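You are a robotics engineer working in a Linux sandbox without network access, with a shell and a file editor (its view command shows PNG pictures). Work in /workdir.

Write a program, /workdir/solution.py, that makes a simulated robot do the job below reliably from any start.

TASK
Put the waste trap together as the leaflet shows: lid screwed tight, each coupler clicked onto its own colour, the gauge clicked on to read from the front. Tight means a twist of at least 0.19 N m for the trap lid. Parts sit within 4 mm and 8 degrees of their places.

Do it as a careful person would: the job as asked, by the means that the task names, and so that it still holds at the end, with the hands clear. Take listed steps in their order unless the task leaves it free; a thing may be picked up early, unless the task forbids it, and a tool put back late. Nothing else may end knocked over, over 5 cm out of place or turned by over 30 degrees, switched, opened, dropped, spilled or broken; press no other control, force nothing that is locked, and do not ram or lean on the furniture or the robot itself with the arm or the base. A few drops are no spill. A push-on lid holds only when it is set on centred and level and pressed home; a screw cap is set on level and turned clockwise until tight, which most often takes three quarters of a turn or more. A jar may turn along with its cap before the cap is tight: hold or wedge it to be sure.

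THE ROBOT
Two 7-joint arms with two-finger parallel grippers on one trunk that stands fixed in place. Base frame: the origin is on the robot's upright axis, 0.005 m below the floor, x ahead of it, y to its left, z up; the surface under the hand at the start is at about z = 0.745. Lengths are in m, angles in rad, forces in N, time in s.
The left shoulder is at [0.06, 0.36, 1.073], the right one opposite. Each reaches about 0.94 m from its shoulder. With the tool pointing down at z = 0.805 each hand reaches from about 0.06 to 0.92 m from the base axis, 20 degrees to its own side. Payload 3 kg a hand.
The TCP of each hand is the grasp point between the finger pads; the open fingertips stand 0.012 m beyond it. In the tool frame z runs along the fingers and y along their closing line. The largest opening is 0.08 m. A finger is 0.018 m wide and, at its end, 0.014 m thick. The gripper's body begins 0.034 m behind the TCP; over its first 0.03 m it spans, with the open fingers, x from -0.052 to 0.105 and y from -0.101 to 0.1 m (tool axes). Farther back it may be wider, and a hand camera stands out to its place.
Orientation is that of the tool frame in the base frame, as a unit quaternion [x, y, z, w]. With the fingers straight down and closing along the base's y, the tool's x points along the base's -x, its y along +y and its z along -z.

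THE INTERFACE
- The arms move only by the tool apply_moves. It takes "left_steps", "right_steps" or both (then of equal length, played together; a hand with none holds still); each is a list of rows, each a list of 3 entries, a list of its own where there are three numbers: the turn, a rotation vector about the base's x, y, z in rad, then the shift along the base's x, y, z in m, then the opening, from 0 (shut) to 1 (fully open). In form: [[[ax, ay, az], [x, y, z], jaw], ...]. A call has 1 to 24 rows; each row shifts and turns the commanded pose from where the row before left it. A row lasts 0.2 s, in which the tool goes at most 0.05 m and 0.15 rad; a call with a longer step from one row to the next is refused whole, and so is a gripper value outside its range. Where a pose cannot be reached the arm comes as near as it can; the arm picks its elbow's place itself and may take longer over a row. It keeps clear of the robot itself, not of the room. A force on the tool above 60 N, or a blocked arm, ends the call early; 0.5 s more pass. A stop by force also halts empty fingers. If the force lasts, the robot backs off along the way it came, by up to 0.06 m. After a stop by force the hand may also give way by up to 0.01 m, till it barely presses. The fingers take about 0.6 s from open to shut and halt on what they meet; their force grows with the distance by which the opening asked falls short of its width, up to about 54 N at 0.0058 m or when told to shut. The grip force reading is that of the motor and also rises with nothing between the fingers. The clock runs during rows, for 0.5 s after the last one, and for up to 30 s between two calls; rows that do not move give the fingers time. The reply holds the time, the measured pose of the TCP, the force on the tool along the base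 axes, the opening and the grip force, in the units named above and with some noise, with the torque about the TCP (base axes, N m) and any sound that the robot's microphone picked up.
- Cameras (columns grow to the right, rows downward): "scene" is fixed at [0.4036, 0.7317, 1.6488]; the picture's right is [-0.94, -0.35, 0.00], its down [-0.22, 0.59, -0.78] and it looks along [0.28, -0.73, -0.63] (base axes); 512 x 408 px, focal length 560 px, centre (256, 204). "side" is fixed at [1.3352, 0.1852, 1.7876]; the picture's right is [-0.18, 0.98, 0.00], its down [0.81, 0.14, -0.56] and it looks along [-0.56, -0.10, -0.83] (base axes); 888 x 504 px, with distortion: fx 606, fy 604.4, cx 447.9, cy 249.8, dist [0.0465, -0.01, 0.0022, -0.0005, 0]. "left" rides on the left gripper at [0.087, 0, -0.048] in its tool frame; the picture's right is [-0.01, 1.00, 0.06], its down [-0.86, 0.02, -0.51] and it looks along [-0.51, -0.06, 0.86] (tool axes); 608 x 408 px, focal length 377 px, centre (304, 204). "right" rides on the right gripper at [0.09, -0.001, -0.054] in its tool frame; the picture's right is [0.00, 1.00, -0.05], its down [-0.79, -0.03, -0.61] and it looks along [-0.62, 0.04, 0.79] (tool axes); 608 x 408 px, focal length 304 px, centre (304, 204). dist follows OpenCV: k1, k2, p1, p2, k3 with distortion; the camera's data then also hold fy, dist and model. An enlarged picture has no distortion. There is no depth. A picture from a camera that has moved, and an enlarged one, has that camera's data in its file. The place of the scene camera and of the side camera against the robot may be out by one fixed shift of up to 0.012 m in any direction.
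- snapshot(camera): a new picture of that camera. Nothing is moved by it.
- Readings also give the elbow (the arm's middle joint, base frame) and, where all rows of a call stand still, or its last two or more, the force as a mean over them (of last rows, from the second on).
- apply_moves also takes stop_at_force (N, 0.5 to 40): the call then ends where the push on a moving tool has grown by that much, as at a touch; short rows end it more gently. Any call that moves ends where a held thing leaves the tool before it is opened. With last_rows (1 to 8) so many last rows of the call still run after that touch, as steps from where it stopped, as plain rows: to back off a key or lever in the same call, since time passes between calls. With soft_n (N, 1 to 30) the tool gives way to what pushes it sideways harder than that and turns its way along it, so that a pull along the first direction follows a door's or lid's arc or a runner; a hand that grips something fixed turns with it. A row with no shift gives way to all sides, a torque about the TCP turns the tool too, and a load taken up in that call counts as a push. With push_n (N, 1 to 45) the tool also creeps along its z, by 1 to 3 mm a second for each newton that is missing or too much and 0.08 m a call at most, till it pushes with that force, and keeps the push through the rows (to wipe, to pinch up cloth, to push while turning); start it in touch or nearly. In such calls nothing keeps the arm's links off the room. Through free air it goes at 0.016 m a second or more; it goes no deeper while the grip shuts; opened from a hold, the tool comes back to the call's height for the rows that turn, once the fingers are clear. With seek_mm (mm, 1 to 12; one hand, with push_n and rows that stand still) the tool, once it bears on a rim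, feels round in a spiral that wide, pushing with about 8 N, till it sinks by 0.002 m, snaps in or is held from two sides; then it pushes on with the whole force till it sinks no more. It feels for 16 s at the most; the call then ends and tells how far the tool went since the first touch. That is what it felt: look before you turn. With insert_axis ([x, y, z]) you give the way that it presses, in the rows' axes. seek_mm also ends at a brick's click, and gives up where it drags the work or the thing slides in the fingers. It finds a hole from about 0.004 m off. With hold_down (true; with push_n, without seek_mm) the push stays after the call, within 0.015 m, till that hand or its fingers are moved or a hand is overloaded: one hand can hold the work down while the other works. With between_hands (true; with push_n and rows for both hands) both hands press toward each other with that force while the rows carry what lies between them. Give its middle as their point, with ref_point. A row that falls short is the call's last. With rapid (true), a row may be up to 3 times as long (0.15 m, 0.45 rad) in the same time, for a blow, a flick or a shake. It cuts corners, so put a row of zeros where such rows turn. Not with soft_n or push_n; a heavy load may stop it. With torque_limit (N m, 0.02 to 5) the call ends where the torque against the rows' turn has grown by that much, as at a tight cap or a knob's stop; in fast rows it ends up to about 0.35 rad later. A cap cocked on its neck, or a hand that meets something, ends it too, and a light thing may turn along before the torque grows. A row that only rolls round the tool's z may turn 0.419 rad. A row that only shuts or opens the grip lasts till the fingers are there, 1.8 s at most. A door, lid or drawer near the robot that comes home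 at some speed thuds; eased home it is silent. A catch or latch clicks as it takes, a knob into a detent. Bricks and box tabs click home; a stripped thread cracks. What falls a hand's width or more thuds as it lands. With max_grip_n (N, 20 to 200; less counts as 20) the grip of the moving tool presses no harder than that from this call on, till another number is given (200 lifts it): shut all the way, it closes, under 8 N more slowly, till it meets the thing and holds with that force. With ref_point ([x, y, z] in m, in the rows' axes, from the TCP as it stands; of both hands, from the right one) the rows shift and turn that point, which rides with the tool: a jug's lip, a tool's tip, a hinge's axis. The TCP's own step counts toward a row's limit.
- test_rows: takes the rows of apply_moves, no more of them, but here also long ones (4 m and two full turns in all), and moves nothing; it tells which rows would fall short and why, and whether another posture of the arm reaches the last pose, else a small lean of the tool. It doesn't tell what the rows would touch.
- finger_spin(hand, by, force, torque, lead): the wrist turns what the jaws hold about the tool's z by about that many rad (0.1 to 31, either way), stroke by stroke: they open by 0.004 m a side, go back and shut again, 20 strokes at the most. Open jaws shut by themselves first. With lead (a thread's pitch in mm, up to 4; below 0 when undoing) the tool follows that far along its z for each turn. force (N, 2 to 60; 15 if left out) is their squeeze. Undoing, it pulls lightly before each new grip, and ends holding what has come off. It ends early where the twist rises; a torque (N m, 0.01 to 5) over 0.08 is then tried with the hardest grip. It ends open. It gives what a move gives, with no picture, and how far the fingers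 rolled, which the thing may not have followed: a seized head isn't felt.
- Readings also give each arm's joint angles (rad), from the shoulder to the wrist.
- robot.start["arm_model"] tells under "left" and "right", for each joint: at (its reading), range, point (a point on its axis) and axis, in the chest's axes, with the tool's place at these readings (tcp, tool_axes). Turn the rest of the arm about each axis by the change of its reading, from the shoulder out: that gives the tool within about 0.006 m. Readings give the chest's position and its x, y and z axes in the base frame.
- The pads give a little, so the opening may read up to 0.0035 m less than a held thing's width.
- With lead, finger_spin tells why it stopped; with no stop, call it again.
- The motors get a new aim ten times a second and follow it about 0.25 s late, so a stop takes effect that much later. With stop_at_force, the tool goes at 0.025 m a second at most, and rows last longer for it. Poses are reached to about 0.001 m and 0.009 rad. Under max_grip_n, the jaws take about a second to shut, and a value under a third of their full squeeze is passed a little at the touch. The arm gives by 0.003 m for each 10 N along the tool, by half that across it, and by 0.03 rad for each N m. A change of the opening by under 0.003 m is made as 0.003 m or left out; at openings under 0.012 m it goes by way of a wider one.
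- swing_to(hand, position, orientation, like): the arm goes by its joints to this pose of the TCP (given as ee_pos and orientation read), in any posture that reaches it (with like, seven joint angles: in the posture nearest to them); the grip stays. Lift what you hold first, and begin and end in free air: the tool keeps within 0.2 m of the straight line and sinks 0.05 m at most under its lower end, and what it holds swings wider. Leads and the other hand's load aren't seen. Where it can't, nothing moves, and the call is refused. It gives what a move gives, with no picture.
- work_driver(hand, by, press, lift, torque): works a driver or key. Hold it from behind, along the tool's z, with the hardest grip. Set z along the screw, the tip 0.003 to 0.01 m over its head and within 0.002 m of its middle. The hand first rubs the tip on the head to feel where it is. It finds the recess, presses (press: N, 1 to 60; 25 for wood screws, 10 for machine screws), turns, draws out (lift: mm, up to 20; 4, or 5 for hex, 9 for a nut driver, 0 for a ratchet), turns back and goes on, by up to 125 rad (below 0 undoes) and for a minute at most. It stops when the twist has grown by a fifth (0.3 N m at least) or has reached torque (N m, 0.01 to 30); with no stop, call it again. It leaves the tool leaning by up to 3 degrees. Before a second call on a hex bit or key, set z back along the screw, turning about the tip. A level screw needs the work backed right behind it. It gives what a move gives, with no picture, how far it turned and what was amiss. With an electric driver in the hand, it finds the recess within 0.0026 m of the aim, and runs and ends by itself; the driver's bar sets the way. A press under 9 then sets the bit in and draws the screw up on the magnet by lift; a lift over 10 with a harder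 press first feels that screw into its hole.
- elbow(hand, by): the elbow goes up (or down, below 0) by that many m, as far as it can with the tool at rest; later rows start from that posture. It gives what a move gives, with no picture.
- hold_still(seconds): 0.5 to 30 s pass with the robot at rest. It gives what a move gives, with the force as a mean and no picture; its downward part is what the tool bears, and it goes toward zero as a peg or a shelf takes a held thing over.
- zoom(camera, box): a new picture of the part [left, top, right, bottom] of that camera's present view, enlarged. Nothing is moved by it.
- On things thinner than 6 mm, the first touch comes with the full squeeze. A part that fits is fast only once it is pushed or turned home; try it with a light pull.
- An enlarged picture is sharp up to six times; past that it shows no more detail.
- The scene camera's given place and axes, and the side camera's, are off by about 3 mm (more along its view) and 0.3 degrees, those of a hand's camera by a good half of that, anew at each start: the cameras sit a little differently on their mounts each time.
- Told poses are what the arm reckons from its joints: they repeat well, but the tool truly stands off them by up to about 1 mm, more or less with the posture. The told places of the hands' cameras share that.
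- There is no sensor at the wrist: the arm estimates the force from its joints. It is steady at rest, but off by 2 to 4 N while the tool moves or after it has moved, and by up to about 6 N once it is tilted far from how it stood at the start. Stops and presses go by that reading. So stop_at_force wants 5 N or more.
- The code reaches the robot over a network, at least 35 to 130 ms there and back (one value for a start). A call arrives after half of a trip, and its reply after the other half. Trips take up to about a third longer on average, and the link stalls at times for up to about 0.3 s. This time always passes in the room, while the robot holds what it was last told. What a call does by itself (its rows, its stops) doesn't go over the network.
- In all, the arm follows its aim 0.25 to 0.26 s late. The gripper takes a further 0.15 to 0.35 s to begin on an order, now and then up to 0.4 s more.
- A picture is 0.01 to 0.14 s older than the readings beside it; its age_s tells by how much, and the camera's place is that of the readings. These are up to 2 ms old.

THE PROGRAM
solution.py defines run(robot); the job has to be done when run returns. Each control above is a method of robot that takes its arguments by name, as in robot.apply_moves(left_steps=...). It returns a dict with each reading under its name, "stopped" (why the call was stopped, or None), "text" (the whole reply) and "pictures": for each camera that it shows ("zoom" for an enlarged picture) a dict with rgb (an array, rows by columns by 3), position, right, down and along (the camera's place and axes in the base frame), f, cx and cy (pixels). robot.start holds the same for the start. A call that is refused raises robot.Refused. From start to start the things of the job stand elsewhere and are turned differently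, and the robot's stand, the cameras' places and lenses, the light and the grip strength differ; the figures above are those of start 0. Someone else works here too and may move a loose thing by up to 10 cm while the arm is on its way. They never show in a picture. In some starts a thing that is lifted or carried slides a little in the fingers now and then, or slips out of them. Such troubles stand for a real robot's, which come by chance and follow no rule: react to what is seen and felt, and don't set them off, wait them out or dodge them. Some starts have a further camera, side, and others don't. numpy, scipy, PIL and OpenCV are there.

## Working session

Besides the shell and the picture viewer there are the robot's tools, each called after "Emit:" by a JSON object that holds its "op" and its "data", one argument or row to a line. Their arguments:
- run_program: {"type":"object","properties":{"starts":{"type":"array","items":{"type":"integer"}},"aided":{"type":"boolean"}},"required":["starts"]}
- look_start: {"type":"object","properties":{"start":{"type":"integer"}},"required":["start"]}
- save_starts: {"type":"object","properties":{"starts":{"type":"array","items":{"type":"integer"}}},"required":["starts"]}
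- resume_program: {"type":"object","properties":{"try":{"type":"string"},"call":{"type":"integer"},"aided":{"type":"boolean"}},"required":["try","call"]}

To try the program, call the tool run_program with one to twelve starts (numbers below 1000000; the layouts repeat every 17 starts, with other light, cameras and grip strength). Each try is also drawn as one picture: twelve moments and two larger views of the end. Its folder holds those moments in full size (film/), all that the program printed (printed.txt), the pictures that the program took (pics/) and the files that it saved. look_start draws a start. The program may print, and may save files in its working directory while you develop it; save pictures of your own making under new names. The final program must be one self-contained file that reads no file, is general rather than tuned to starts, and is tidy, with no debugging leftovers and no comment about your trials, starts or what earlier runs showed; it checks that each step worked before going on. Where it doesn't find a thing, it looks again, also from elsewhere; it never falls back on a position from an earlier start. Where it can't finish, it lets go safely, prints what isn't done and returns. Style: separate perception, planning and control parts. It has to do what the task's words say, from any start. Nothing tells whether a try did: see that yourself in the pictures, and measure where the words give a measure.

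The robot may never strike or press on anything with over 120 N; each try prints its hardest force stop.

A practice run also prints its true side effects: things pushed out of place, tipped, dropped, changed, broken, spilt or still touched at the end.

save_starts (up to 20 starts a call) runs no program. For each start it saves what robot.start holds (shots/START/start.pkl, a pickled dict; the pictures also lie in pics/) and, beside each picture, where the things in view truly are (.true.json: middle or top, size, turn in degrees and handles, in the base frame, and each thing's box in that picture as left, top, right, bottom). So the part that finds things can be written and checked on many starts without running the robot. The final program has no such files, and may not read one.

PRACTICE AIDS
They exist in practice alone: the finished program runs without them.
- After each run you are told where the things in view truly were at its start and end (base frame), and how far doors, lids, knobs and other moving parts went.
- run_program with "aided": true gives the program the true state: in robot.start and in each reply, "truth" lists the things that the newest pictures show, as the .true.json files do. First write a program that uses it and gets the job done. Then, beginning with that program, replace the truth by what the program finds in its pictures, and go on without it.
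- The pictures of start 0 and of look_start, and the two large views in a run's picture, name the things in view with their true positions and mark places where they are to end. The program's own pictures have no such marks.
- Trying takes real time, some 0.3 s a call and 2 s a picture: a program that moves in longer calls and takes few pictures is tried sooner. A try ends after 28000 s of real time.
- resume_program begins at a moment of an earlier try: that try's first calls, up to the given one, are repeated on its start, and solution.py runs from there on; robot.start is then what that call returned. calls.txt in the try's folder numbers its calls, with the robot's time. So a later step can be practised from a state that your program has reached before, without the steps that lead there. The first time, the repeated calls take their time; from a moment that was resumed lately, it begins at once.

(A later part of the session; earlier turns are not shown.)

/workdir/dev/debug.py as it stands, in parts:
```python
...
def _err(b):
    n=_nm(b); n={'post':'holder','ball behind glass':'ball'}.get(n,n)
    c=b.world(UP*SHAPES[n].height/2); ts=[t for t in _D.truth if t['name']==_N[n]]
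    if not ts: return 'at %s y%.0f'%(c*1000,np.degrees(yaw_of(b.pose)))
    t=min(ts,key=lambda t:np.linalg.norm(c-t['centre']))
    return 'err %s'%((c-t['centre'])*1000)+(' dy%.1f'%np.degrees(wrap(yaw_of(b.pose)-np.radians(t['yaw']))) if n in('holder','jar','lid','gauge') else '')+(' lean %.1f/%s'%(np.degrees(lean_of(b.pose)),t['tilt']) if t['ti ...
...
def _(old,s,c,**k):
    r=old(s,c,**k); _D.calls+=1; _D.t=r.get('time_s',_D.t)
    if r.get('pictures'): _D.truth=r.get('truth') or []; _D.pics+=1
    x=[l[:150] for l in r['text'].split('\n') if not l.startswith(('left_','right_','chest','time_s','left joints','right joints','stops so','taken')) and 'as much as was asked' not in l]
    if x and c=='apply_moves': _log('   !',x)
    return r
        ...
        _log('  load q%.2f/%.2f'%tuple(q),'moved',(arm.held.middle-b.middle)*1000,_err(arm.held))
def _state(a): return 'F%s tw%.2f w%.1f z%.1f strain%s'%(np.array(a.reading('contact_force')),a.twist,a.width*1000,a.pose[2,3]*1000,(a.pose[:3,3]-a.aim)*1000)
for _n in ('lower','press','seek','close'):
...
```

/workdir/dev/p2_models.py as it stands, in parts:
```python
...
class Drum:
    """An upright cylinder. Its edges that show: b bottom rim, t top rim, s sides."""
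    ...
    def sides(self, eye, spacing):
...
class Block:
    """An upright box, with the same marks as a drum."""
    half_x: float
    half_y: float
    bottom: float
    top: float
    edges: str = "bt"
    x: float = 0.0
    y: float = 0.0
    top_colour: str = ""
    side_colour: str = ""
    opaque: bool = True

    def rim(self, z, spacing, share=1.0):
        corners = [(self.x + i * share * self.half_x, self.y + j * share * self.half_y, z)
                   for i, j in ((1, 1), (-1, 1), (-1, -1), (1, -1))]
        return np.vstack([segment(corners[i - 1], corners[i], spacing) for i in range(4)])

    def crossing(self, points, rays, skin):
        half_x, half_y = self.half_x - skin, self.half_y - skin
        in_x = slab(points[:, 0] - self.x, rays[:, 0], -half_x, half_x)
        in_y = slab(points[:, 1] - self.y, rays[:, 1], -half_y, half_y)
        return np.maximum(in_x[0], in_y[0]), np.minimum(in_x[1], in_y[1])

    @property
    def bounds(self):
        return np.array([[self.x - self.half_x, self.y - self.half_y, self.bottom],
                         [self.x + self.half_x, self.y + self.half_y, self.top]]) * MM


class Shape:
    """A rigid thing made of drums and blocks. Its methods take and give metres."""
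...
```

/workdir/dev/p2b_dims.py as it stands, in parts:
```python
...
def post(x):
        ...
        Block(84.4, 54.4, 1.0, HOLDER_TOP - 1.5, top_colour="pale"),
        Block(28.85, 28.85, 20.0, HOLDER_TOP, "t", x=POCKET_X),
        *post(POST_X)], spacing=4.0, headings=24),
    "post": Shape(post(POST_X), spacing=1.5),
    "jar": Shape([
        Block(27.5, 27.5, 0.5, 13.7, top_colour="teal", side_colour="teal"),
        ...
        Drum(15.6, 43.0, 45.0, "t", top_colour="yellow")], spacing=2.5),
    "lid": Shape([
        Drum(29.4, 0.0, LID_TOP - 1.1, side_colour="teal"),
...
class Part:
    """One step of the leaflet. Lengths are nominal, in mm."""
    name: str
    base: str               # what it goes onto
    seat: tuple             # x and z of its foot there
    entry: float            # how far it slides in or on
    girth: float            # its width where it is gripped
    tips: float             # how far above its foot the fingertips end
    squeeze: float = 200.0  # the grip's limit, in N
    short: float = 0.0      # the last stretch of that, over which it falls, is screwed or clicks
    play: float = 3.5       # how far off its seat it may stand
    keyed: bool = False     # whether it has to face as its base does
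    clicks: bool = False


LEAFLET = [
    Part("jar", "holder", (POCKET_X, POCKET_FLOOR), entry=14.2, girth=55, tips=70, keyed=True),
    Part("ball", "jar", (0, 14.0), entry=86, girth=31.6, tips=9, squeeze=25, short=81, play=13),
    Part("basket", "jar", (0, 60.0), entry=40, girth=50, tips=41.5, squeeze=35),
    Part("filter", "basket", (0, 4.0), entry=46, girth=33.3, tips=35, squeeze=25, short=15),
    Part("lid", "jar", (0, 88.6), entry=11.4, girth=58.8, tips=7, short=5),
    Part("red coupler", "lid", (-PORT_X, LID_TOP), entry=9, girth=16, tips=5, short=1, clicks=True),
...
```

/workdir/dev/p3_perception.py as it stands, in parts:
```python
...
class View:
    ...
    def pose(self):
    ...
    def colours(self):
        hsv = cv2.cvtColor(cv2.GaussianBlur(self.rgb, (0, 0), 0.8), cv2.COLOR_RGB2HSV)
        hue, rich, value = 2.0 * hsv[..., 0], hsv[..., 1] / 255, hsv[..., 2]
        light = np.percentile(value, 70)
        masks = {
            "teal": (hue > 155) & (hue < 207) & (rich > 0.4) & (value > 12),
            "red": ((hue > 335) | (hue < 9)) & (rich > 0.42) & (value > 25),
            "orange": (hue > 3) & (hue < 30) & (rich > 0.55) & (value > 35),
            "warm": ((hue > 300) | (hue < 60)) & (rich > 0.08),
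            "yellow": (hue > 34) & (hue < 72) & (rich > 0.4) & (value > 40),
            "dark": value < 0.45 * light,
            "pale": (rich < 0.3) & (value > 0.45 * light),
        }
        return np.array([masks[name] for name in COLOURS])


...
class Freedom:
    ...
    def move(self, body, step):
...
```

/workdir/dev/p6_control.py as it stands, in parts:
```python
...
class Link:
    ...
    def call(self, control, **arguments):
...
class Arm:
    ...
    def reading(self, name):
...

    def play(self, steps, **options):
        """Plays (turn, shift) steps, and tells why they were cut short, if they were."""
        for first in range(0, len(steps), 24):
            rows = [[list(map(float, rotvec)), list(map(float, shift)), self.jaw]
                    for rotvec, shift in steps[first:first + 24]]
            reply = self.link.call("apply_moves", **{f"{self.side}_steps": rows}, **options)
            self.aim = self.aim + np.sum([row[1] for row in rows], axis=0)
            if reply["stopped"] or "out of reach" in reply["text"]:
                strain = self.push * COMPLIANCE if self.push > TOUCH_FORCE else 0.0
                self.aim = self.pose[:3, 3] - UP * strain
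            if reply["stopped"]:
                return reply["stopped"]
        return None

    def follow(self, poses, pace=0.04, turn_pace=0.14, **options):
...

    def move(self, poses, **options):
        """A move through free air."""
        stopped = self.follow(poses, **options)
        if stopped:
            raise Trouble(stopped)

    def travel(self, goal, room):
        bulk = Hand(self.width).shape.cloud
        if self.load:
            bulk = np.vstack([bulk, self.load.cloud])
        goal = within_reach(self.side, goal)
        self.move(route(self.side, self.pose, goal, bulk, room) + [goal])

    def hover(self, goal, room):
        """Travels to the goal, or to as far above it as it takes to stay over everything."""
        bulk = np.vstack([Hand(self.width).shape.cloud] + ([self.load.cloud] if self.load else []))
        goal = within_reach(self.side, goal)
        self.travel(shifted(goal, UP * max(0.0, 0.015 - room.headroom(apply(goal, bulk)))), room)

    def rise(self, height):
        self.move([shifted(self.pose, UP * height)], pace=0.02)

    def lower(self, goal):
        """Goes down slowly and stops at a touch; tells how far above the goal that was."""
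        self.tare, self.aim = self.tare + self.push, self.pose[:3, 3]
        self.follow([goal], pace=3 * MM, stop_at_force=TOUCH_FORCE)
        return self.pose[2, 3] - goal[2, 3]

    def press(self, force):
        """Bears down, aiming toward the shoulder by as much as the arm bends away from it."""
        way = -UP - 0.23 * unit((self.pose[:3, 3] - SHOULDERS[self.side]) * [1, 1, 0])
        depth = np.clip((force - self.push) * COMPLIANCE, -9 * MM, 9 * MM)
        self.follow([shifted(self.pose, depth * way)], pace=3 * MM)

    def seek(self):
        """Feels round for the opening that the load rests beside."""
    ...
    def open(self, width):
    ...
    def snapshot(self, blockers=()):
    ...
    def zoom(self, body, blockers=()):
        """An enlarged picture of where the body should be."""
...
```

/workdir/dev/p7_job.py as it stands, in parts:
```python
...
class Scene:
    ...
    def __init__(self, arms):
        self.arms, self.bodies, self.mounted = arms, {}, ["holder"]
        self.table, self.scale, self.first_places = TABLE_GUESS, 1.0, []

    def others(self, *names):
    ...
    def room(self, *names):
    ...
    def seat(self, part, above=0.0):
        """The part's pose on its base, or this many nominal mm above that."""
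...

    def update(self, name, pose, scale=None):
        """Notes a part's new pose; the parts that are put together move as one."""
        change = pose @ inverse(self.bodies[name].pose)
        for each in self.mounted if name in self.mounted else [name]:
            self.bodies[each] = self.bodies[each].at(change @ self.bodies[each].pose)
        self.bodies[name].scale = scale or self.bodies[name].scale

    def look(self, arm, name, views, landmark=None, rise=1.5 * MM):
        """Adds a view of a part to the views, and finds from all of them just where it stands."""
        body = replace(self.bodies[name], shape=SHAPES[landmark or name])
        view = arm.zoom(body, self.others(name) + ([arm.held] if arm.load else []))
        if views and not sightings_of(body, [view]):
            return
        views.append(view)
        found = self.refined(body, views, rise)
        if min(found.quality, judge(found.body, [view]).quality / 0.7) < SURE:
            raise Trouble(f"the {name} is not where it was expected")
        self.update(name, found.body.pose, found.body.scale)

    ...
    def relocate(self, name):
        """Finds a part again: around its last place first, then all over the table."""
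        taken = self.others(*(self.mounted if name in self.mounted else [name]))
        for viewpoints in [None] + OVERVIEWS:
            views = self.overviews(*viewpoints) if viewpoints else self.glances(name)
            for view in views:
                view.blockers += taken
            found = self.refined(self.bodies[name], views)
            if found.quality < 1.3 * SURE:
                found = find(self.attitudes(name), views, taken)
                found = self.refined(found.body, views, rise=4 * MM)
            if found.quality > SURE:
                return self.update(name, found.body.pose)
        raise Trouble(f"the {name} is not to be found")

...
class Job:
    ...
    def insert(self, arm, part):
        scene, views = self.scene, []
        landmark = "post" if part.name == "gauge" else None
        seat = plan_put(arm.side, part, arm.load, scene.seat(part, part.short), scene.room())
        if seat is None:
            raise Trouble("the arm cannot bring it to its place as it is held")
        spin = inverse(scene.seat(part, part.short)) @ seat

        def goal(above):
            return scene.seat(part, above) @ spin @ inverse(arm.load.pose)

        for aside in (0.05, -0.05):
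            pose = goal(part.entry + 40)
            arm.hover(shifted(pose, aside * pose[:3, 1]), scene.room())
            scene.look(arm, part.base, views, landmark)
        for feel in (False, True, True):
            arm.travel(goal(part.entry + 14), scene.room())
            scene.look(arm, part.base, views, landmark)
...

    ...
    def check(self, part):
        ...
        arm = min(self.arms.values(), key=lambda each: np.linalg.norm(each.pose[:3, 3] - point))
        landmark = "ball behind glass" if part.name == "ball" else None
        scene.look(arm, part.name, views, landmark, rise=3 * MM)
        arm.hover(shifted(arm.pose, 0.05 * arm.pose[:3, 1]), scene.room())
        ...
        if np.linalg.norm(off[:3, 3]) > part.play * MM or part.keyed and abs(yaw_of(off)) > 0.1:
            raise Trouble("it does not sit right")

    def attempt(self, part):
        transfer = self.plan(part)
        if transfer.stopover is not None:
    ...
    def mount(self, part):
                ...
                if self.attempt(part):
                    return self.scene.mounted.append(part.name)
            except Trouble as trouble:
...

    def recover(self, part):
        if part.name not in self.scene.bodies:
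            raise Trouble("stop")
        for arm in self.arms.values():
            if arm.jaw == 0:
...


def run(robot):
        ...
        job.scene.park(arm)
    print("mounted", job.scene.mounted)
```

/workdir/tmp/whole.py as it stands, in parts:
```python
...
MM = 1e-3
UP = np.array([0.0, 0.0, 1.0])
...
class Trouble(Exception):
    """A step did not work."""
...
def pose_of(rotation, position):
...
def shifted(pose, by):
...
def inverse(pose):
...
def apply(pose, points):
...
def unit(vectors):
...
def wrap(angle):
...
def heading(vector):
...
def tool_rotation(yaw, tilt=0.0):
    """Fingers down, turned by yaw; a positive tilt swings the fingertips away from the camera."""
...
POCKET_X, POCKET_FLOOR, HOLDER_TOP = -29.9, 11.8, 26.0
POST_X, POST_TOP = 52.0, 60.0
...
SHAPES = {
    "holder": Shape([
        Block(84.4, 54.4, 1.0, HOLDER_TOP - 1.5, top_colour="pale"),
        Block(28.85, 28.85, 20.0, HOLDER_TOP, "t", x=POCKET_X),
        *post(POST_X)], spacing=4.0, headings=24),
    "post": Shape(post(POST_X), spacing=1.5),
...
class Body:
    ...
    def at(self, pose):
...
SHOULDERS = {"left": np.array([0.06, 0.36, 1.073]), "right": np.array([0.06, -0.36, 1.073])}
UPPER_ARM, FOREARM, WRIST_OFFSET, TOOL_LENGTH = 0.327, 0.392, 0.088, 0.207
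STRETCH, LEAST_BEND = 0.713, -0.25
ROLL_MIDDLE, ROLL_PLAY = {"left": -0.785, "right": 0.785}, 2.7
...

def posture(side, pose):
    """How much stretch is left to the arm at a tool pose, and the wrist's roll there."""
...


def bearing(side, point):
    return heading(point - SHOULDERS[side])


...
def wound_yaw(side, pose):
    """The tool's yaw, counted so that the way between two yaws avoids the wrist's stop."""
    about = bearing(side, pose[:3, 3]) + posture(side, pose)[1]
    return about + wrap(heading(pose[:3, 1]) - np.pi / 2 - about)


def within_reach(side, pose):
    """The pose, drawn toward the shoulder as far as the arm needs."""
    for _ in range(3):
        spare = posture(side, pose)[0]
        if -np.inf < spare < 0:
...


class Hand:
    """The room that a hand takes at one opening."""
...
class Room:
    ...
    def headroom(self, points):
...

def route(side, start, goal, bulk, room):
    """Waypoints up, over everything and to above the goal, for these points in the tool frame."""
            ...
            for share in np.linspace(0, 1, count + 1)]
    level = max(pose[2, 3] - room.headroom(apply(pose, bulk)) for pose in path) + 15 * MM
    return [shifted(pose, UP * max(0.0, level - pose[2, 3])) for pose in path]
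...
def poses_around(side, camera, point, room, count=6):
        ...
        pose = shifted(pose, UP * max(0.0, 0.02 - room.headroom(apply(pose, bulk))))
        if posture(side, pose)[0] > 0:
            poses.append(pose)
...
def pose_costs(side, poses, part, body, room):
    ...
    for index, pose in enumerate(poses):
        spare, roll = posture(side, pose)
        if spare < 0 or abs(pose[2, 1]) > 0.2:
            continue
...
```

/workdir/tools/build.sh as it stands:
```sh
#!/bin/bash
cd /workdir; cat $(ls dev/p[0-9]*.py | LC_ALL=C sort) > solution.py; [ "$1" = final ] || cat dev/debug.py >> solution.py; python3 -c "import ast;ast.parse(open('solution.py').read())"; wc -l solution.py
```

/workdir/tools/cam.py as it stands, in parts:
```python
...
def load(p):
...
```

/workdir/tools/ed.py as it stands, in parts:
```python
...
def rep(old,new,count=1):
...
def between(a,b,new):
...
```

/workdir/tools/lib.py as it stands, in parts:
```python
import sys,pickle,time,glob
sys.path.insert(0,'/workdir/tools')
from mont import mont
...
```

```bash
cd /workdir; python3 - <<'E'
import sys; sys.path.insert(0,'/workdir/tools')
from ed import *
between('def posture(side, pose):','def bearing(','''def corner(first, second, opposite):
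    """The angle of a triangle between two of its sides."""
    return np.arccos(np.clip((first ** 2 + second ** 2 - opposite ** 2) / (2 * first * second), -1, 1))


class Posture:
    """How an arm stands, elbow up, with its tool at a pose."""

    def __init__(self, side, pose):
        along, camera = pose[:3, 2], pose[:3, 0]
        flange = pose[:3, 3] - TOOL_LENGTH * along - SHOULDERS[side]
        inward = -unit(flange - (flange @ along) * along)
        self.side, self.wrist = side, flange + WRIST_OFFSET * inward
        self.span = np.linalg.norm(self.wrist)
        self.bend = np.arccos(along @ self.wrist / self.span) - corner(FOREARM, self.span, UPPER_ARM)
        off_middle = wrap(np.arctan2(inward @ pose[:3, 1], inward @ camera) - ROLL_MIDDLE[side])
        self.roll = ROLL_MIDDLE[side] + off_middle
        possible = abs(off_middle) < ROLL_PLAY and self.bend > LEAST_BEND
        self.spare = STRETCH - self.span if possible else -np.inf

    @property
    def joints(self):
        mirror = -1 if self.side == "left" else 1
        shoulder = np.arccos(self.wrist[2] / self.span) - corner(UPPER_ARM, self.span, FOREARM)
        elbow = np.pi - corner(UPPER_ARM, FOREARM, self.span)
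        return np.array([mirror * heading(self.wrist), shoulder - 0.255, 0, elbow + 0.467, 0,
                         self.bend - 0.212, -mirror * self.roll])


''')
rep('posture(side, pose)[1]','Posture(side, pose).roll')
rep('spare = posture(side, pose)[0]','spare = Posture(side, pose).spare')
rep('if posture(side, pose)[0] > 0','if Posture(side, pose).spare > 0')
rep('''        spare, roll = posture(side, pose)
        if spare < 0''','''        posture = Posture(side, pose)
        spare, roll = posture.spare, posture.roll
        if spare < 0''')
rep('def route(side, start, goal, bulk, room):','def route(side, start, goal, bulk, room, margin):')
rep('for pose in path) + 15 * MM','for pose in path) + margin')
between('    def move(self, poses, **options):','    def rise(','''    def move(self, poses, **options):
        """A move through free air."""
        stopped = self.follow(poses, **options)
        if stopped or np.linalg.norm(self.pose[:3, 3] - poses[-1][:3, 3]) > 0.01:
            raise Trouble(stopped or "the arm fell short")
        self.aim = self.pose[:3, 3]

    def swing(self, goal):
        reply = self.link.call("swing_to", hand=self.side, position=goal[:3, 3].tolist(),
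                               orientation=Rotation.from_matrix(goal[:3, :3]).as_quat().tolist(),
                               like=Posture(self.side, goal).joints.tolist())
        self.aim = self.pose[:3, 3]
        if reply["stopped"]:
            raise Trouble(reply["stopped"])

    def travel(self, goal, room):
        """Goes over everything to the goal: by the joints where a straight way may twist the arm."""
        goal = within_reach(self.side, goal)
        path = route(self.side, self.pose, goal, self.bulk, room, 0.015)
        joints = np.array([Posture(self.side, pose).joints for pose in path])
        if joints[:, 1].min() < 0.15 or abs(self.reading("joint angles")[0] - joints[0, 0]) > 0.9:
            path = route(self.side, self.pose, goal, self.bulk, room, 0.06)
            if path[0][2, 3] > self.pose[2, 3] + MM:
                self.move(path[:1])
            self.swing(path[-1])
            path = []
        if path or self.pose[2, 3] > goal[2, 3] + 2 * MM:
            self.move(path + [goal])

    def hover(self, goal, room):
        """Travels to the goal, or to as far above it as it takes to stay over everything."""
        goal = within_reach(self.side, goal)
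        self.travel(shifted(goal, UP * max(0.0, 0.015 - room.headroom(apply(goal, self.bulk)))), room)

''')
rep('''    def play(self, steps''','''    @property
    def bulk(self):
        return np.vstack([Hand(self.width).shape.cloud] + ([self.load.cloud] if self.load else []))

    def play(self, steps''')
rep('''            "warm": ((hue > 300) | (hue < 60)) & (rich > 0.08),
''','''            "warm": warmth > np.median(warmth) + 0.05,
''')
rep('''        light = np.percentile(value, 70)
''','''        light, warmth = np.percentile(value, 70), (smooth[..., 0] + 1.0) / (smooth[..., 1] + 1.0)
''')
rep('''        hsv = cv2.cvtColor(cv2.GaussianBlur(self.rgb, (0, 0), 0.8), cv2.COLOR_RGB2HSV)
''','''        smooth = cv2.GaussianBlur(self.rgb, (0, 0), 0.8)
        hsv = cv2.cvtColor(smooth, cv2.COLOR_RGB2HSV)
''')
rep('HOLDER_TOP, "t", x=POCKET_X)','HOLDER_TOP, "t", x=POCKET_X, opaque=False)')
rep('''    "lid": Shape([''','''    "filter top": Shape([Drum(15.6, 43.0, 45.0, "t", top_colour="yellow")], spacing=1.5),
    "lid": Shape([''')
rep('entry=11.4','entry=21.4')
rep('''    clicks: bool = False
''','''    clicks: bool = False
    looks: str = ""         # the shape that it shows when in place, if not its own
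''')
rep('short=81, play=13)','short=81, play=13,\n         looks="ball behind glass")')
rep('short=15)','short=15,\n         looks="filter top")')
rep("'ball behind glass':'ball'","'ball behind glass':'ball','filter top':'filter'")
rep("if x and c=='apply_moves'","if x and c in('apply_moves','swing_to')")
rep("strain%s'%(","strain%s q1 %.1f'%(")
rep("(a.pose[:3,3]-a.aim)*1000)","(a.pose[:3,3]-a.aim)*1000,a.reading('joint angles')[0]-Posture(a.side,a.pose).joints[0])")
rep('self.arms, self.bodies, self.mounted = arms, {}, ["holder"]','self.arms, self.bodies, self.mounted = arms, {}, []')
between('    def update(self, name, pose','        if views and not sightings_of','''    def with_riders(self, name):
        """The part and all that are mounted on it."""
        return [name] + [rider for part in self.mounted if part.base == name
                         for rider in self.with_riders(part.name)]

    def update(self, name, pose, scale=None):
        change = pose @ inverse(self.bodies[name].pose)
        for each in self.with_riders(name):
            self.bodies[each] = self.bodies[each].at(change @ self.bodies[each].pose)
        self.bodies[name].scale = scale or self.bodies[name].scale

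    def look(self, arm, name, views, looks="", rise=1.5 * MM):
        """Adds a view of a part to the views, and finds from all of them just where it stands."""
        body = replace(self.bodies[name], shape=SHAPES[looks or name])
        blockers = [] if looks == "filter top" else self.others(name)
        view = arm.zoom(body, blockers + ([arm.held] if arm.load else []))
''')
rep('self.others(*(self.mounted if name in self.mounted else [name]))','self.others(*self.with_riders(name))')
rep('''        landmark = "post" if part.name == "gauge" else None
''','''        base = "holder" if part.base == "jar" else part.base
''')
rep('scene.look(arm, part.base, views, landmark)','scene.look(arm, base, views)',2)
rep('''        landmark = "ball behind glass" if part.name == "ball" else None
''','')
rep('views, landmark, rise','views, part.looks, rise',2)
rep('''    "post": Shape(post(POST_X), spacing=1.5),
''','')
rep('''            raise Trouble("it does not sit right")
''','''            raise Trouble("it does not sit right")
        if part.name == "jar":
            scene.update("jar", scene.seat(part))
''')
rep('self.scene.mounted.append(part.name)','self.scene.mounted.append(part)')
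rep('''            raise Trouble("stop")
''','''            arm = next(arm for arm in self.arms.values() if arm.load)
            arm.snapshot()
            self.link.call("hold_still", seconds=2)
            raise Trouble("stop")
''')
rep('print("mounted", job.scene.mounted)','print("mounted", len(job.scene.mounted))')
E
tools/build.sh; python3 - <<'E'
import sys; sys.path.insert(0,'/workdir/tools')
from lib import *
print(Posture('left',pose_of(tool_rotation(0),[0.4397,0.5383,1.0914])).joints,Posture('right',pose_of(tool_rotation(0),[0.5534,-0.4107,1.0578])).joints)
print(Posture('left',pose_of(Rotation.from_quat([-0.341, 0.938, 0.019, 0.058]).as_matrix(),[0.7263, 0.2882, 0.8666])).joints)
print(pickle.load(open('shots/13/start.pkl','rb'))['arm_model']['left']['range'])
E
```

```text
1701 solution.py
[-0.439  -0.4025  0.      2.4381  0.      1.106  -0.439 ] [-0.1024 -0.1349  0.      2.2634  0.      1.0131 -0.1024]
[0.1332 0.5884 0.     1.8083 0.     0.6598 0.8356]
[[-2.86234, 2.86234], [-1.72788, 1.72788], [-2.86234, 2.86234], [0.10472, 3.03687], [-2.86234, 2.86234], [-0.57596, 3.12414], [-3.64774, 2.07694]]
```

Emit:
{"op": "run_program", "data": {
  "starts": [15,0,13,16],
  "aided": true
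}}

```text
start 15: the program ran to its end; ended at 526 s after 310 calls; force stops 0; side effects: none; picture: runs/022_start15/film.png
truly, at the start (base frame, m): waste trap holder middle [0.748, 0.267, 0.772], turned -43.0 degrees; waste jar middle [0.704, 0.597, 0.791], turned -75.0 degrees; float ball middle [0.599, 0.47, 0.761], turned -78.0 degrees; strainer basket middle [0.725, 0.496, 0.766], turned -78.0 degrees; pleated filter middle [0.578, 0.571, 0.764], turned -78.0 degrees; trap lid middle [0.811, 0.057, 0.759], turned -78.0 degrees; hose coupler middle [0.688, 0.041, 0.757], turned -78.0 degrees; hose coupler middle [0.699, -0.014, 0.757], turned -78.0 degrees; vacuum gauge middle [0.816, -0.042, 0.757], turned -78.0 degrees; jar tray middle [0.652, 0.534, 0.743], turned -78.0 degrees; fittings tray middle [0.762, -0.001, 0.743], turned -78.0 degrees
truly, at the end (base frame, m): waste trap holder middle [0.748, 0.267, 0.772], turned -44.0 degrees; waste jar middle [0.727, 0.288, 0.799], turned -46.0 degrees; float ball middle [0.726, 0.281, 0.778], turned -121.0 degrees; strainer basket middle [0.727, 0.288, 0.834], turned -94.0 degrees; pleated filter middle [0.727, 0.287, 0.835], turned -93.0 degrees; trap lid middle [0.727, 0.288, 0.855], turned -174.0 degrees; hose coupler middle [0.742, 0.289, 0.879], turned -52.0 degrees; hose coupler middle [0.711, 0.286, 0.879], turned -52.0 degrees; vacuum gauge middle [0.785, 0.231, 0.812], turned -44.0 degrees; jar tray middle [0.652, 0.534, 0.743], turned -78.0 degrees
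mounted 8

start 0: the program ran to its end; ended at 220 s after 119 calls; force stops 0; side effects: none; picture: runs/022_start0/film.png
truly, at the start (base frame, m): waste trap holder middle [0.792, -0.277, 0.779], turned -84.0 degrees; waste jar middle [0.906, 0.067, 0.798], turned -102.0 degrees; float ball middle [0.761, -0.005, 0.769], turned -105.0 degrees; strainer basket middle [0.878, -0.037, 0.774], turned -105.0 degrees; pleated filter middle [0.789, 0.099, 0.771], turned -105.0 degrees; trap lid middle [0.766, -0.467, 0.767], turned -105.0 degrees; hose coupler middle [0.656, -0.428, 0.764], turned -105.0 degrees; hose coupler middle [0.641, -0.486, 0.764], turned -105.0 degrees; vacuum gauge middle [0.726, -0.564, 0.764], turned -105.0 degrees; fittings tray middle [0.699, -0.501, 0.751], turned -105.0 degrees
truly, at the end (base frame, m): waste trap holder middle [0.792, -0.277, 0.779], turned -84.0 degrees; waste jar middle [0.789, -0.247, 0.806], turned -84.0 degrees; float ball middle [0.761, -0.005, 0.769], turned -105.0 degrees; strainer basket middle [0.878, -0.037, 0.774], turned -105.0 degrees; pleated filter middle [0.789, 0.099, 0.771], turned -105.0 degrees; trap lid middle [0.766, -0.467, 0.767], turned -105.0 degrees; hose coupler middle [0.656, -0.428, 0.764], turned -105.0 degrees; hose coupler middle [0.641, -0.486, 0.764], turned -105.0 degrees; vacuum gauge middle [0.726, -0.564, 0.764], turned -105.0 degrees; fittings tray middle [0.699, -0.501, 0.751], turned -105.0 degrees
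jar: the jar is not where it was expected
Stopped: the jar is not to be found
mounted 0

start 13: the program ran to its end; ended at 562 s after 294 calls; force stops 0; side effects: none; picture: runs/022_start13/film.png
truly, at the start (base frame, m): waste trap holder middle [0.821, -0.006, 0.779], turned -80.0 degrees; waste jar middle [0.813, 0.342, 0.8], turned -86.0 degrees; float ball middle [0.69, 0.234, 0.767], turned -89.0 degrees; strainer basket middle [0.816, 0.238, 0.773], turned -89.0 degrees; pleated filter middle [0.688, 0.338, 0.77], turned -89.0 degrees; trap lid middle [0.829, -0.201, 0.766], turned -92.0 degrees; hose coupler middle [0.708, -0.187, 0.763], turned -92.0 degrees; hose coupler middle [0.706, -0.243, 0.763], turned -92.0 degrees; vacuum gauge middle [0.81, -0.3, 0.763], turned -92.0 degrees; jar tray middle [0.752, 0.288, 0.748], turned -89.0 degrees; fittings tray middle [0.769, -0.246, 0.748], turned -92.0 degrees; blue plug middle [0.852, -0.47, 0.749], turned 88.0 degrees
truly, at the end (base frame, m): waste trap holder middle [0.82, -0.006, 0.779], turned -82.0 degrees; waste jar middle [0.815, 0.026, 0.809], turned -84.0 degrees; float ball middle [0.812, 0.024, 0.786], turned 89.0 degrees; strainer basket middle [0.816, 0.027, 0.846], turned 8.0 degrees; pleated filter middle [0.817, 0.027, 0.848], turned 69.0 degrees; trap lid middle [0.815, 0.026, 0.869], turned -68.0 degrees; hose coupler middle [0.708, -0.187, 0.763], turned -92.0 degrees; hose coupler middle [0.706, -0.243, 0.763], turned -92.0 degrees; vacuum gauge middle [0.81, -0.3, 0.763], turned -92.0 degrees
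jar: the jar is not where it was expected
solution.py:496: RuntimeWarning: Mean of empty slice.
  self.share = shown.mean()
  ret = ret.dtype.type(ret / rcount)
lid: the lid is not where it was expected
Stopped: the lid is not to be found
mounted 4

start 16: the program ran to its end; ended at 167 s after 93 calls; force stops 0; side effects: trap basket was dropped, not set down; picture: runs/022_start16/film.png
truly, at the start (base frame, m): waste trap holder middle [0.818, 0.142, 0.767], turned -65.0 degrees; waste jar middle [0.746, 0.464, 0.786], turned -74.0 degrees; float ball middle [0.653, 0.333, 0.757], turned -77.0 degrees; strainer basket middle [0.77, 0.361, 0.762], turned -77.0 degrees; pleated filter middle [0.629, 0.436, 0.759], turned -77.0 degrees; trap lid middle [0.877, -0.058, 0.755], turned -85.0 degrees; hose coupler middle [0.76, -0.059, 0.752], turned -85.0 degrees; hose coupler middle [0.765, -0.116, 0.752], turned -85.0 degrees; vacuum gauge middle [0.872, -0.16, 0.752], turned -85.0 degrees; jar tray middle [0.699, 0.399, 0.739], turned -77.0 degrees; fittings tray middle [0.825, -0.111, 0.739], turned -85.0 degrees
truly, at the end (base frame, m): waste trap holder middle [0.818, 0.142, 0.767], turned -65.0 degrees; waste jar middle [0.805, 0.169, 0.794], turned -63.0 degrees; float ball middle [0.809, 0.17, 0.774], turned -73.0 degrees; strainer basket middle [0.776, 0.342, 0.762], turned -105.0 degrees; pleated filter middle [0.629, 0.436, 0.759], turned -77.0 degrees; trap lid middle [0.877, -0.058, 0.755], turned -85.0 degrees; hose coupler middle [0.76, -0.059, 0.752], turned -85.0 degrees; hose coupler middle [0.765, -0.116, 0.752], turned -85.0 degrees; vacuum gauge middle [0.872, -0.16, 0.752], turned -85.0 degrees; jar tray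 middle [0.699, 0.399, 0.739], turned -77.0 degrees
basket: stopped in row 7 (left hand): the held thing left the tool; the commanded pose is now the measured one
Stopped: stop
mounted 2
```

```bash
cd /workdir; grep -A200 'PLAN lid' runs/022_start15/log.txt | cut -c1-125 | grep -v 'look.* [12] e0.[789]\|close' | sed 's/ strain.*//'; echo; grep -B2 -A2 TROUBLE runs/022_start{0,13,16}/log.txt -h | cut -c1-140
```

```text
126 206s PLAN lid left tilt -0.2 cost 0.1 
133 221s    lower [-1.1 -0.4 -1.1] F[-0.3  0.4 -1.2] tw0.00 w78.0 z759.2
134 221s   look lid 3 e0.95 c0.99 last0.98 sh0.64 err [-0.2  0.  -0.5] dy-0.2
142 235s   look holder 3 e0.79 c0.99 last0.91 sh0.64 err [-0.1 -0.3 -0.1] dy-0.3
143 235s   load q0.98/0.98 moved [ 0.3 -0.1  0.1] err [ 0.3 -0.1 -0.6] dy0.6
145 239s    lower [ 0.1 -0.5  2.5] F[ 0.1 -0.1 -1.9] tw0.16 w59.2 z860.0
153 252s    lower [-0.1 -0.3 -0.4] F[ 0.5 -0.1 -2.1] tw0.11 w80.0 z859.2
155 255s    press  F[-1.9 -0.2 13.8] tw0.12 w58.6 z859.1
156 260s    twist 1.40 F[ 0.4 -0.8 10.4] tw0.01 w58.4 z858.3
157 261s    press  F[ 0.  -2.1 13.7] tw0.01 w58.4 z858.3
158 267s    twist 1.40 F[-0.5 -1.2 13.4] tw0.00 w58.4 z857.6
159 268s    press  F[-0.7 -1.1 13.3] tw0.00 w58.4 z857.6
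160 274s    twist 1.39 F[-1.3  2.1 15.8] tw0.11 w58.4 z857.0
170 294s    lower [ 0.2 -0.8  0.9] F[-2.2  1.  -0.3] tw-0.03 w80.0 z858.7
172 298s    press  F[-3.4  0.6 11.5] tw-0.04 w59.2 z858.6
173 303s    twist 1.39 F[-2.2  0.   9.9] tw-0.04 w59.2 z857.8
174 304s    press  F[-1.2  1.6 11.3] tw-0.05 w59.2 z857.8
175 311s    twist 1.41 F[-0.5 -0.4  9. ] tw-0.04 w59.2 z857.1
176 312s    press  F[ 0.1  1.4 12.5] tw0.03 w59.2 z857.1
177 318s    twist 1.39 F[-4.2  0.2 12.5] tw0.22 w59.2 z856.4
187 337s    lower [0.8 1.7 0.3] F[-1.3  1.9 -2.3] tw-0.07 w80.0 z856.5
189 340s    press  F[-1.   1.7 10.8] tw-0.11 w59.4 z856.4
190 348s    twist 1.41 F[-0.7  0.7 10.1] tw0.11 w59.4 z855.7
191 349s    press  F[-2.5  0.8 13.8] tw0.10 w59.4 z855.6
192 354s    ! ['stopped in row 23 (left hand): the torque grew by the amount asked; the commanded pose is now the measured on
192 354s    twist 1.38 F[-0.5  0.8 -2.8] tw-0.16 w59.4 z855.0
193 356s    press  F[-2.2  0.8 12.5] tw-0.19 w59.4 z854.9
194 357s    twist 0.00 F[-3.5  0.6 14.6] tw0.17 w59.4 z854.8
195 358s    twist 0.01 F[-4.1  0.1 15.1] tw0.66 w59.4 z854.8
201 363s CHECK lid [-0.  -0.1 -1.4] yaw -130.5
201 363s PLAN red coupler left tilt 0.0 cost 0.0 
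207 374s    lower [-0.3  0.1  0. ] F[-0.4  0.9  0.6] tw0.04 w35.4 z756.9
208 374s   look red coupler 3 e0.96 c0.89 last0.99 sh0.88 err [ 0.4 -0.1 -1.1]
215 383s   look lid 3 e0.97 c0.92 last0.97 sh1.00 err [-0.2 -0.7 -0.4] dy0.5
216 383s   load q0.79/0.85 moved [ 0.3 -0.1  0.1] err [ 0.5 -0.1 -1. ]
218 387s    lower [0.7 0.1 3.6] F[ 0.4 -0.2  0.1] tw-0.05 w14.6 z880.4
219 388s    press  F[ 0.5 -0.4  9.2] tw-0.07 w14.6 z880.2
220 390s    press  F[ 0.1  0.2 15.7] tw-0.03 w14.6 z880.1
221 391s    press  F[ 0.  -0.3 20.2] tw-0.05 w14.6 z879.9
222 392s    ! ['heard: snap']
222 392s    press  F[ 1.3  0.4 25.2] tw-0.09 w14.6 z879.0
228 397s CHECK red coupler [-0.5  0.1 -0.5] yaw 110.2
228 397s PLAN white coupler left tilt 0.0 cost 0.0 
234 409s    lower [ 0.7 -1.1 -0.1] F[-1.8  1.6 -0.9] tw0.05 w35.6 z756.5
235 409s   look white coupler 3 e0.94 c0.99 last0.88 sh0.88 err [ 0.6 -0.3 -1. ]
242 419s   look lid 3 e0.76 c0.93 last0.73 sh0.69 err [ 0.5 -0.6 -0.2] dy0.8 lean 1.7/0
243 419s   load q0.59/0.61 moved [0.2 0.  0.1] err [ 0.9 -0.5 -1.1]
245 423s    lower [0.6 0.2 3.7] F[-0.4 -0.8 -0.1] tw-0.20 w14.8 z880.6
246 424s    press  F[ 0.1 -0.8  8. ] tw-0.08 w14.8 z880.4
247 425s    press  F[-0.5 -0.1 14.8] tw-0.09 w14.8 z880.3
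248 426s    press  F[-1.4  0.1 20. ] tw-0.09 w14.8 z880.2
249 427s    press  F[-1.  -0.4 23.1] tw-0.13 w14.8 z880.1
250 428s    ! ['heard: snap']
250 428s    press  F[-2.2  0.2 28.2] tw0.01 w14.8 z878.9
256 434s CHECK white coupler [-0.4 -0.   0.2] yaw 110.3
265 444s PLAN gauge right tilt -0.3 cost 0.3 via [660.  60.]
271 460s    lower [-0.3 -0.1  0.9] F[-0.1 -1.4  1.2] tw0.11 w62.0 z770.6
272 460s   look gauge 3 e0.99 c0.88 last1.00 sh0.68 err [ 0.6 -0.2 -1.3] dy-0.5
275 468s   load q0.91/0.91 moved [0.1 0.5 0. ] err [-0.6  0.1 -0.7] dy0.1
277 471s    lower [ 0.2 -0.3  9. ] F[-0.4 -0.4  0.8] tw0.06 w41.4 z770.8
280 473s PLAN gauge left tilt 0.1 cost 0.1 
286 485s   look gauge 1 e1.00 c0.84 last1.00 sh1.00 err [-0.1 -0.4 -0.1] dy-0.1
289 492s    lower [ 0.3 -0.3 -0.6] F[-0.9  1.6 -0.1] tw0.00 w62.8 z768.7
290 492s   look gauge 3 e0.97 c0.90 last0.95 sh0.88 err [-0.  -0.5 -0.1] dy-0.1
293 502s   look holder 1 e0.69 c1.00 last0.69 sh0.91 err [ 0.6 -0.  -1. ] dy0.1
297 506s   look holder 3 e0.69 c0.97 last0.64 sh0.81 err [ 0.2 -1.3  0.7] dy0.2
298 506s   load q0.90/0.91 moved [ 0.2 -0.3 -0.2] err [0.1 0.1 0.1] dy0.0
300 510s    lower [0.4 0.1 3.6] F[-0.8 -1.  -0.5] tw-0.07 w41.2 z825.9
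301 512s    press  F[-1.  -1.2  9. ] tw-0.10 w41.2 z825.7
302 513s    ! ['heard: snap']
302 513s    press  F[-1.4  0.5 11.7] tw-0.10 w41.2 z824.7
306 517s   look gauge 1 e1.00 c0.88 last1.00 sh1.00 err [0.  0.2 0.3] dy0.0
308 519s   look gauge 2 e1.00 c0.85 last0.99 sh1.00 err [ 0.1 -0.1  0.7] dy0.0
308 519s CHECK gauge [-0.1  0.3 -0.3] yaw -0.2
310 526s END pics 103 real 561 cpu 91

77 152s   load q0.68/0.68 moved [-0.2 -0.1  0.4] err [-0.4 -0.4  0.1] dy-0.6
79 156s    lower [-0.3  0.2  5.4] F[0.  0.2 1.6] tw0.03 w54.4 z837.3 strain[0. 0. 0.] q1 0.0
82 159s TROUBLE the jar is not where it was expected
82 159s   look jar 1 e0.74 c0.25 last0.44 sh0.92 err [-0.6 -0.4  0.9] dy0.1
82 159s CHECK jar [-0.3  0.   1.4] yaw -0.1
--
108 198s   find jar q0.09 [944.  357.6 798. ] lean 0
118 216s   find jar q0.05 [ 806.1 -440.   798. ] lean 0
118 216s TROUBLE the jar is not to be found
119 220s END pics 49 real 240 cpu 66
--
35 82s   calib red coupler 6 q0.93 s1.063 [ 0.1 -0.3 -1.3] [0.5 0.2 1.6] err [ 1.1  1.1 -0.2]
35 82s PLAN jar left tilt -0.2 cost 0.2 
40 96s TROUBLE the jar is not where it was expected
40 96s   look jar 1 e0.10 c0.04 last0.04 sh1.00 err [55.1 29.  -0. ] dy-1.5
45 107s   find jar q0.73 [756.2 318.2 800.1] lean 0
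--
253 479s    twist 0.00 F[-1.8  0.1 11.7] tw0.69 w63.8 z870.0 strain[ 1.3 -0.8  7.6] q1 -0.2
254 480s    twist 0.01 F[-2.1 -0.8 11.8] tw1.16 w63.8 z869.9 strain[ 1.4 -0.8  7.5] q1 -0.2
258 484s TROUBLE the lid is not where it was expected
258 484s   look lid 1 e0.00 c0.00 last0.00 shnan err [  0.9  -0.4 -19.1] dy5.5 lean 89.2/0
258 484s CHECK lid [ 0.2 -0.4  0.1] yaw 17.2
--
283 529s   find lid q0.04 [905.5  35.3 765.9] lean 0
293 552s   find lid q0.12 [ 883.3 -537.   765.9] lean 0
293 552s TROUBLE the lid is not to be found
294 562s END pics 91 real 581 cpu 100
--
89 160s    close  F[-0.6  0.2  0.1] tw-0.12 w46.8 z789.1 strain[-0.3 -0.   0.1] q1 -0.0
90 162s    ! ['heard: thud', 'stopped in row 7 (left hand): the held thing left the tool; the commanded pose is now the measured one']
90 162s TROUBLE stopped in row 7 (left hand): the held thing left the tool; the commanded pose is now the measured one
92 165s TROUBLE stop
93 167s END pics 38 real 206 cpu 59
```

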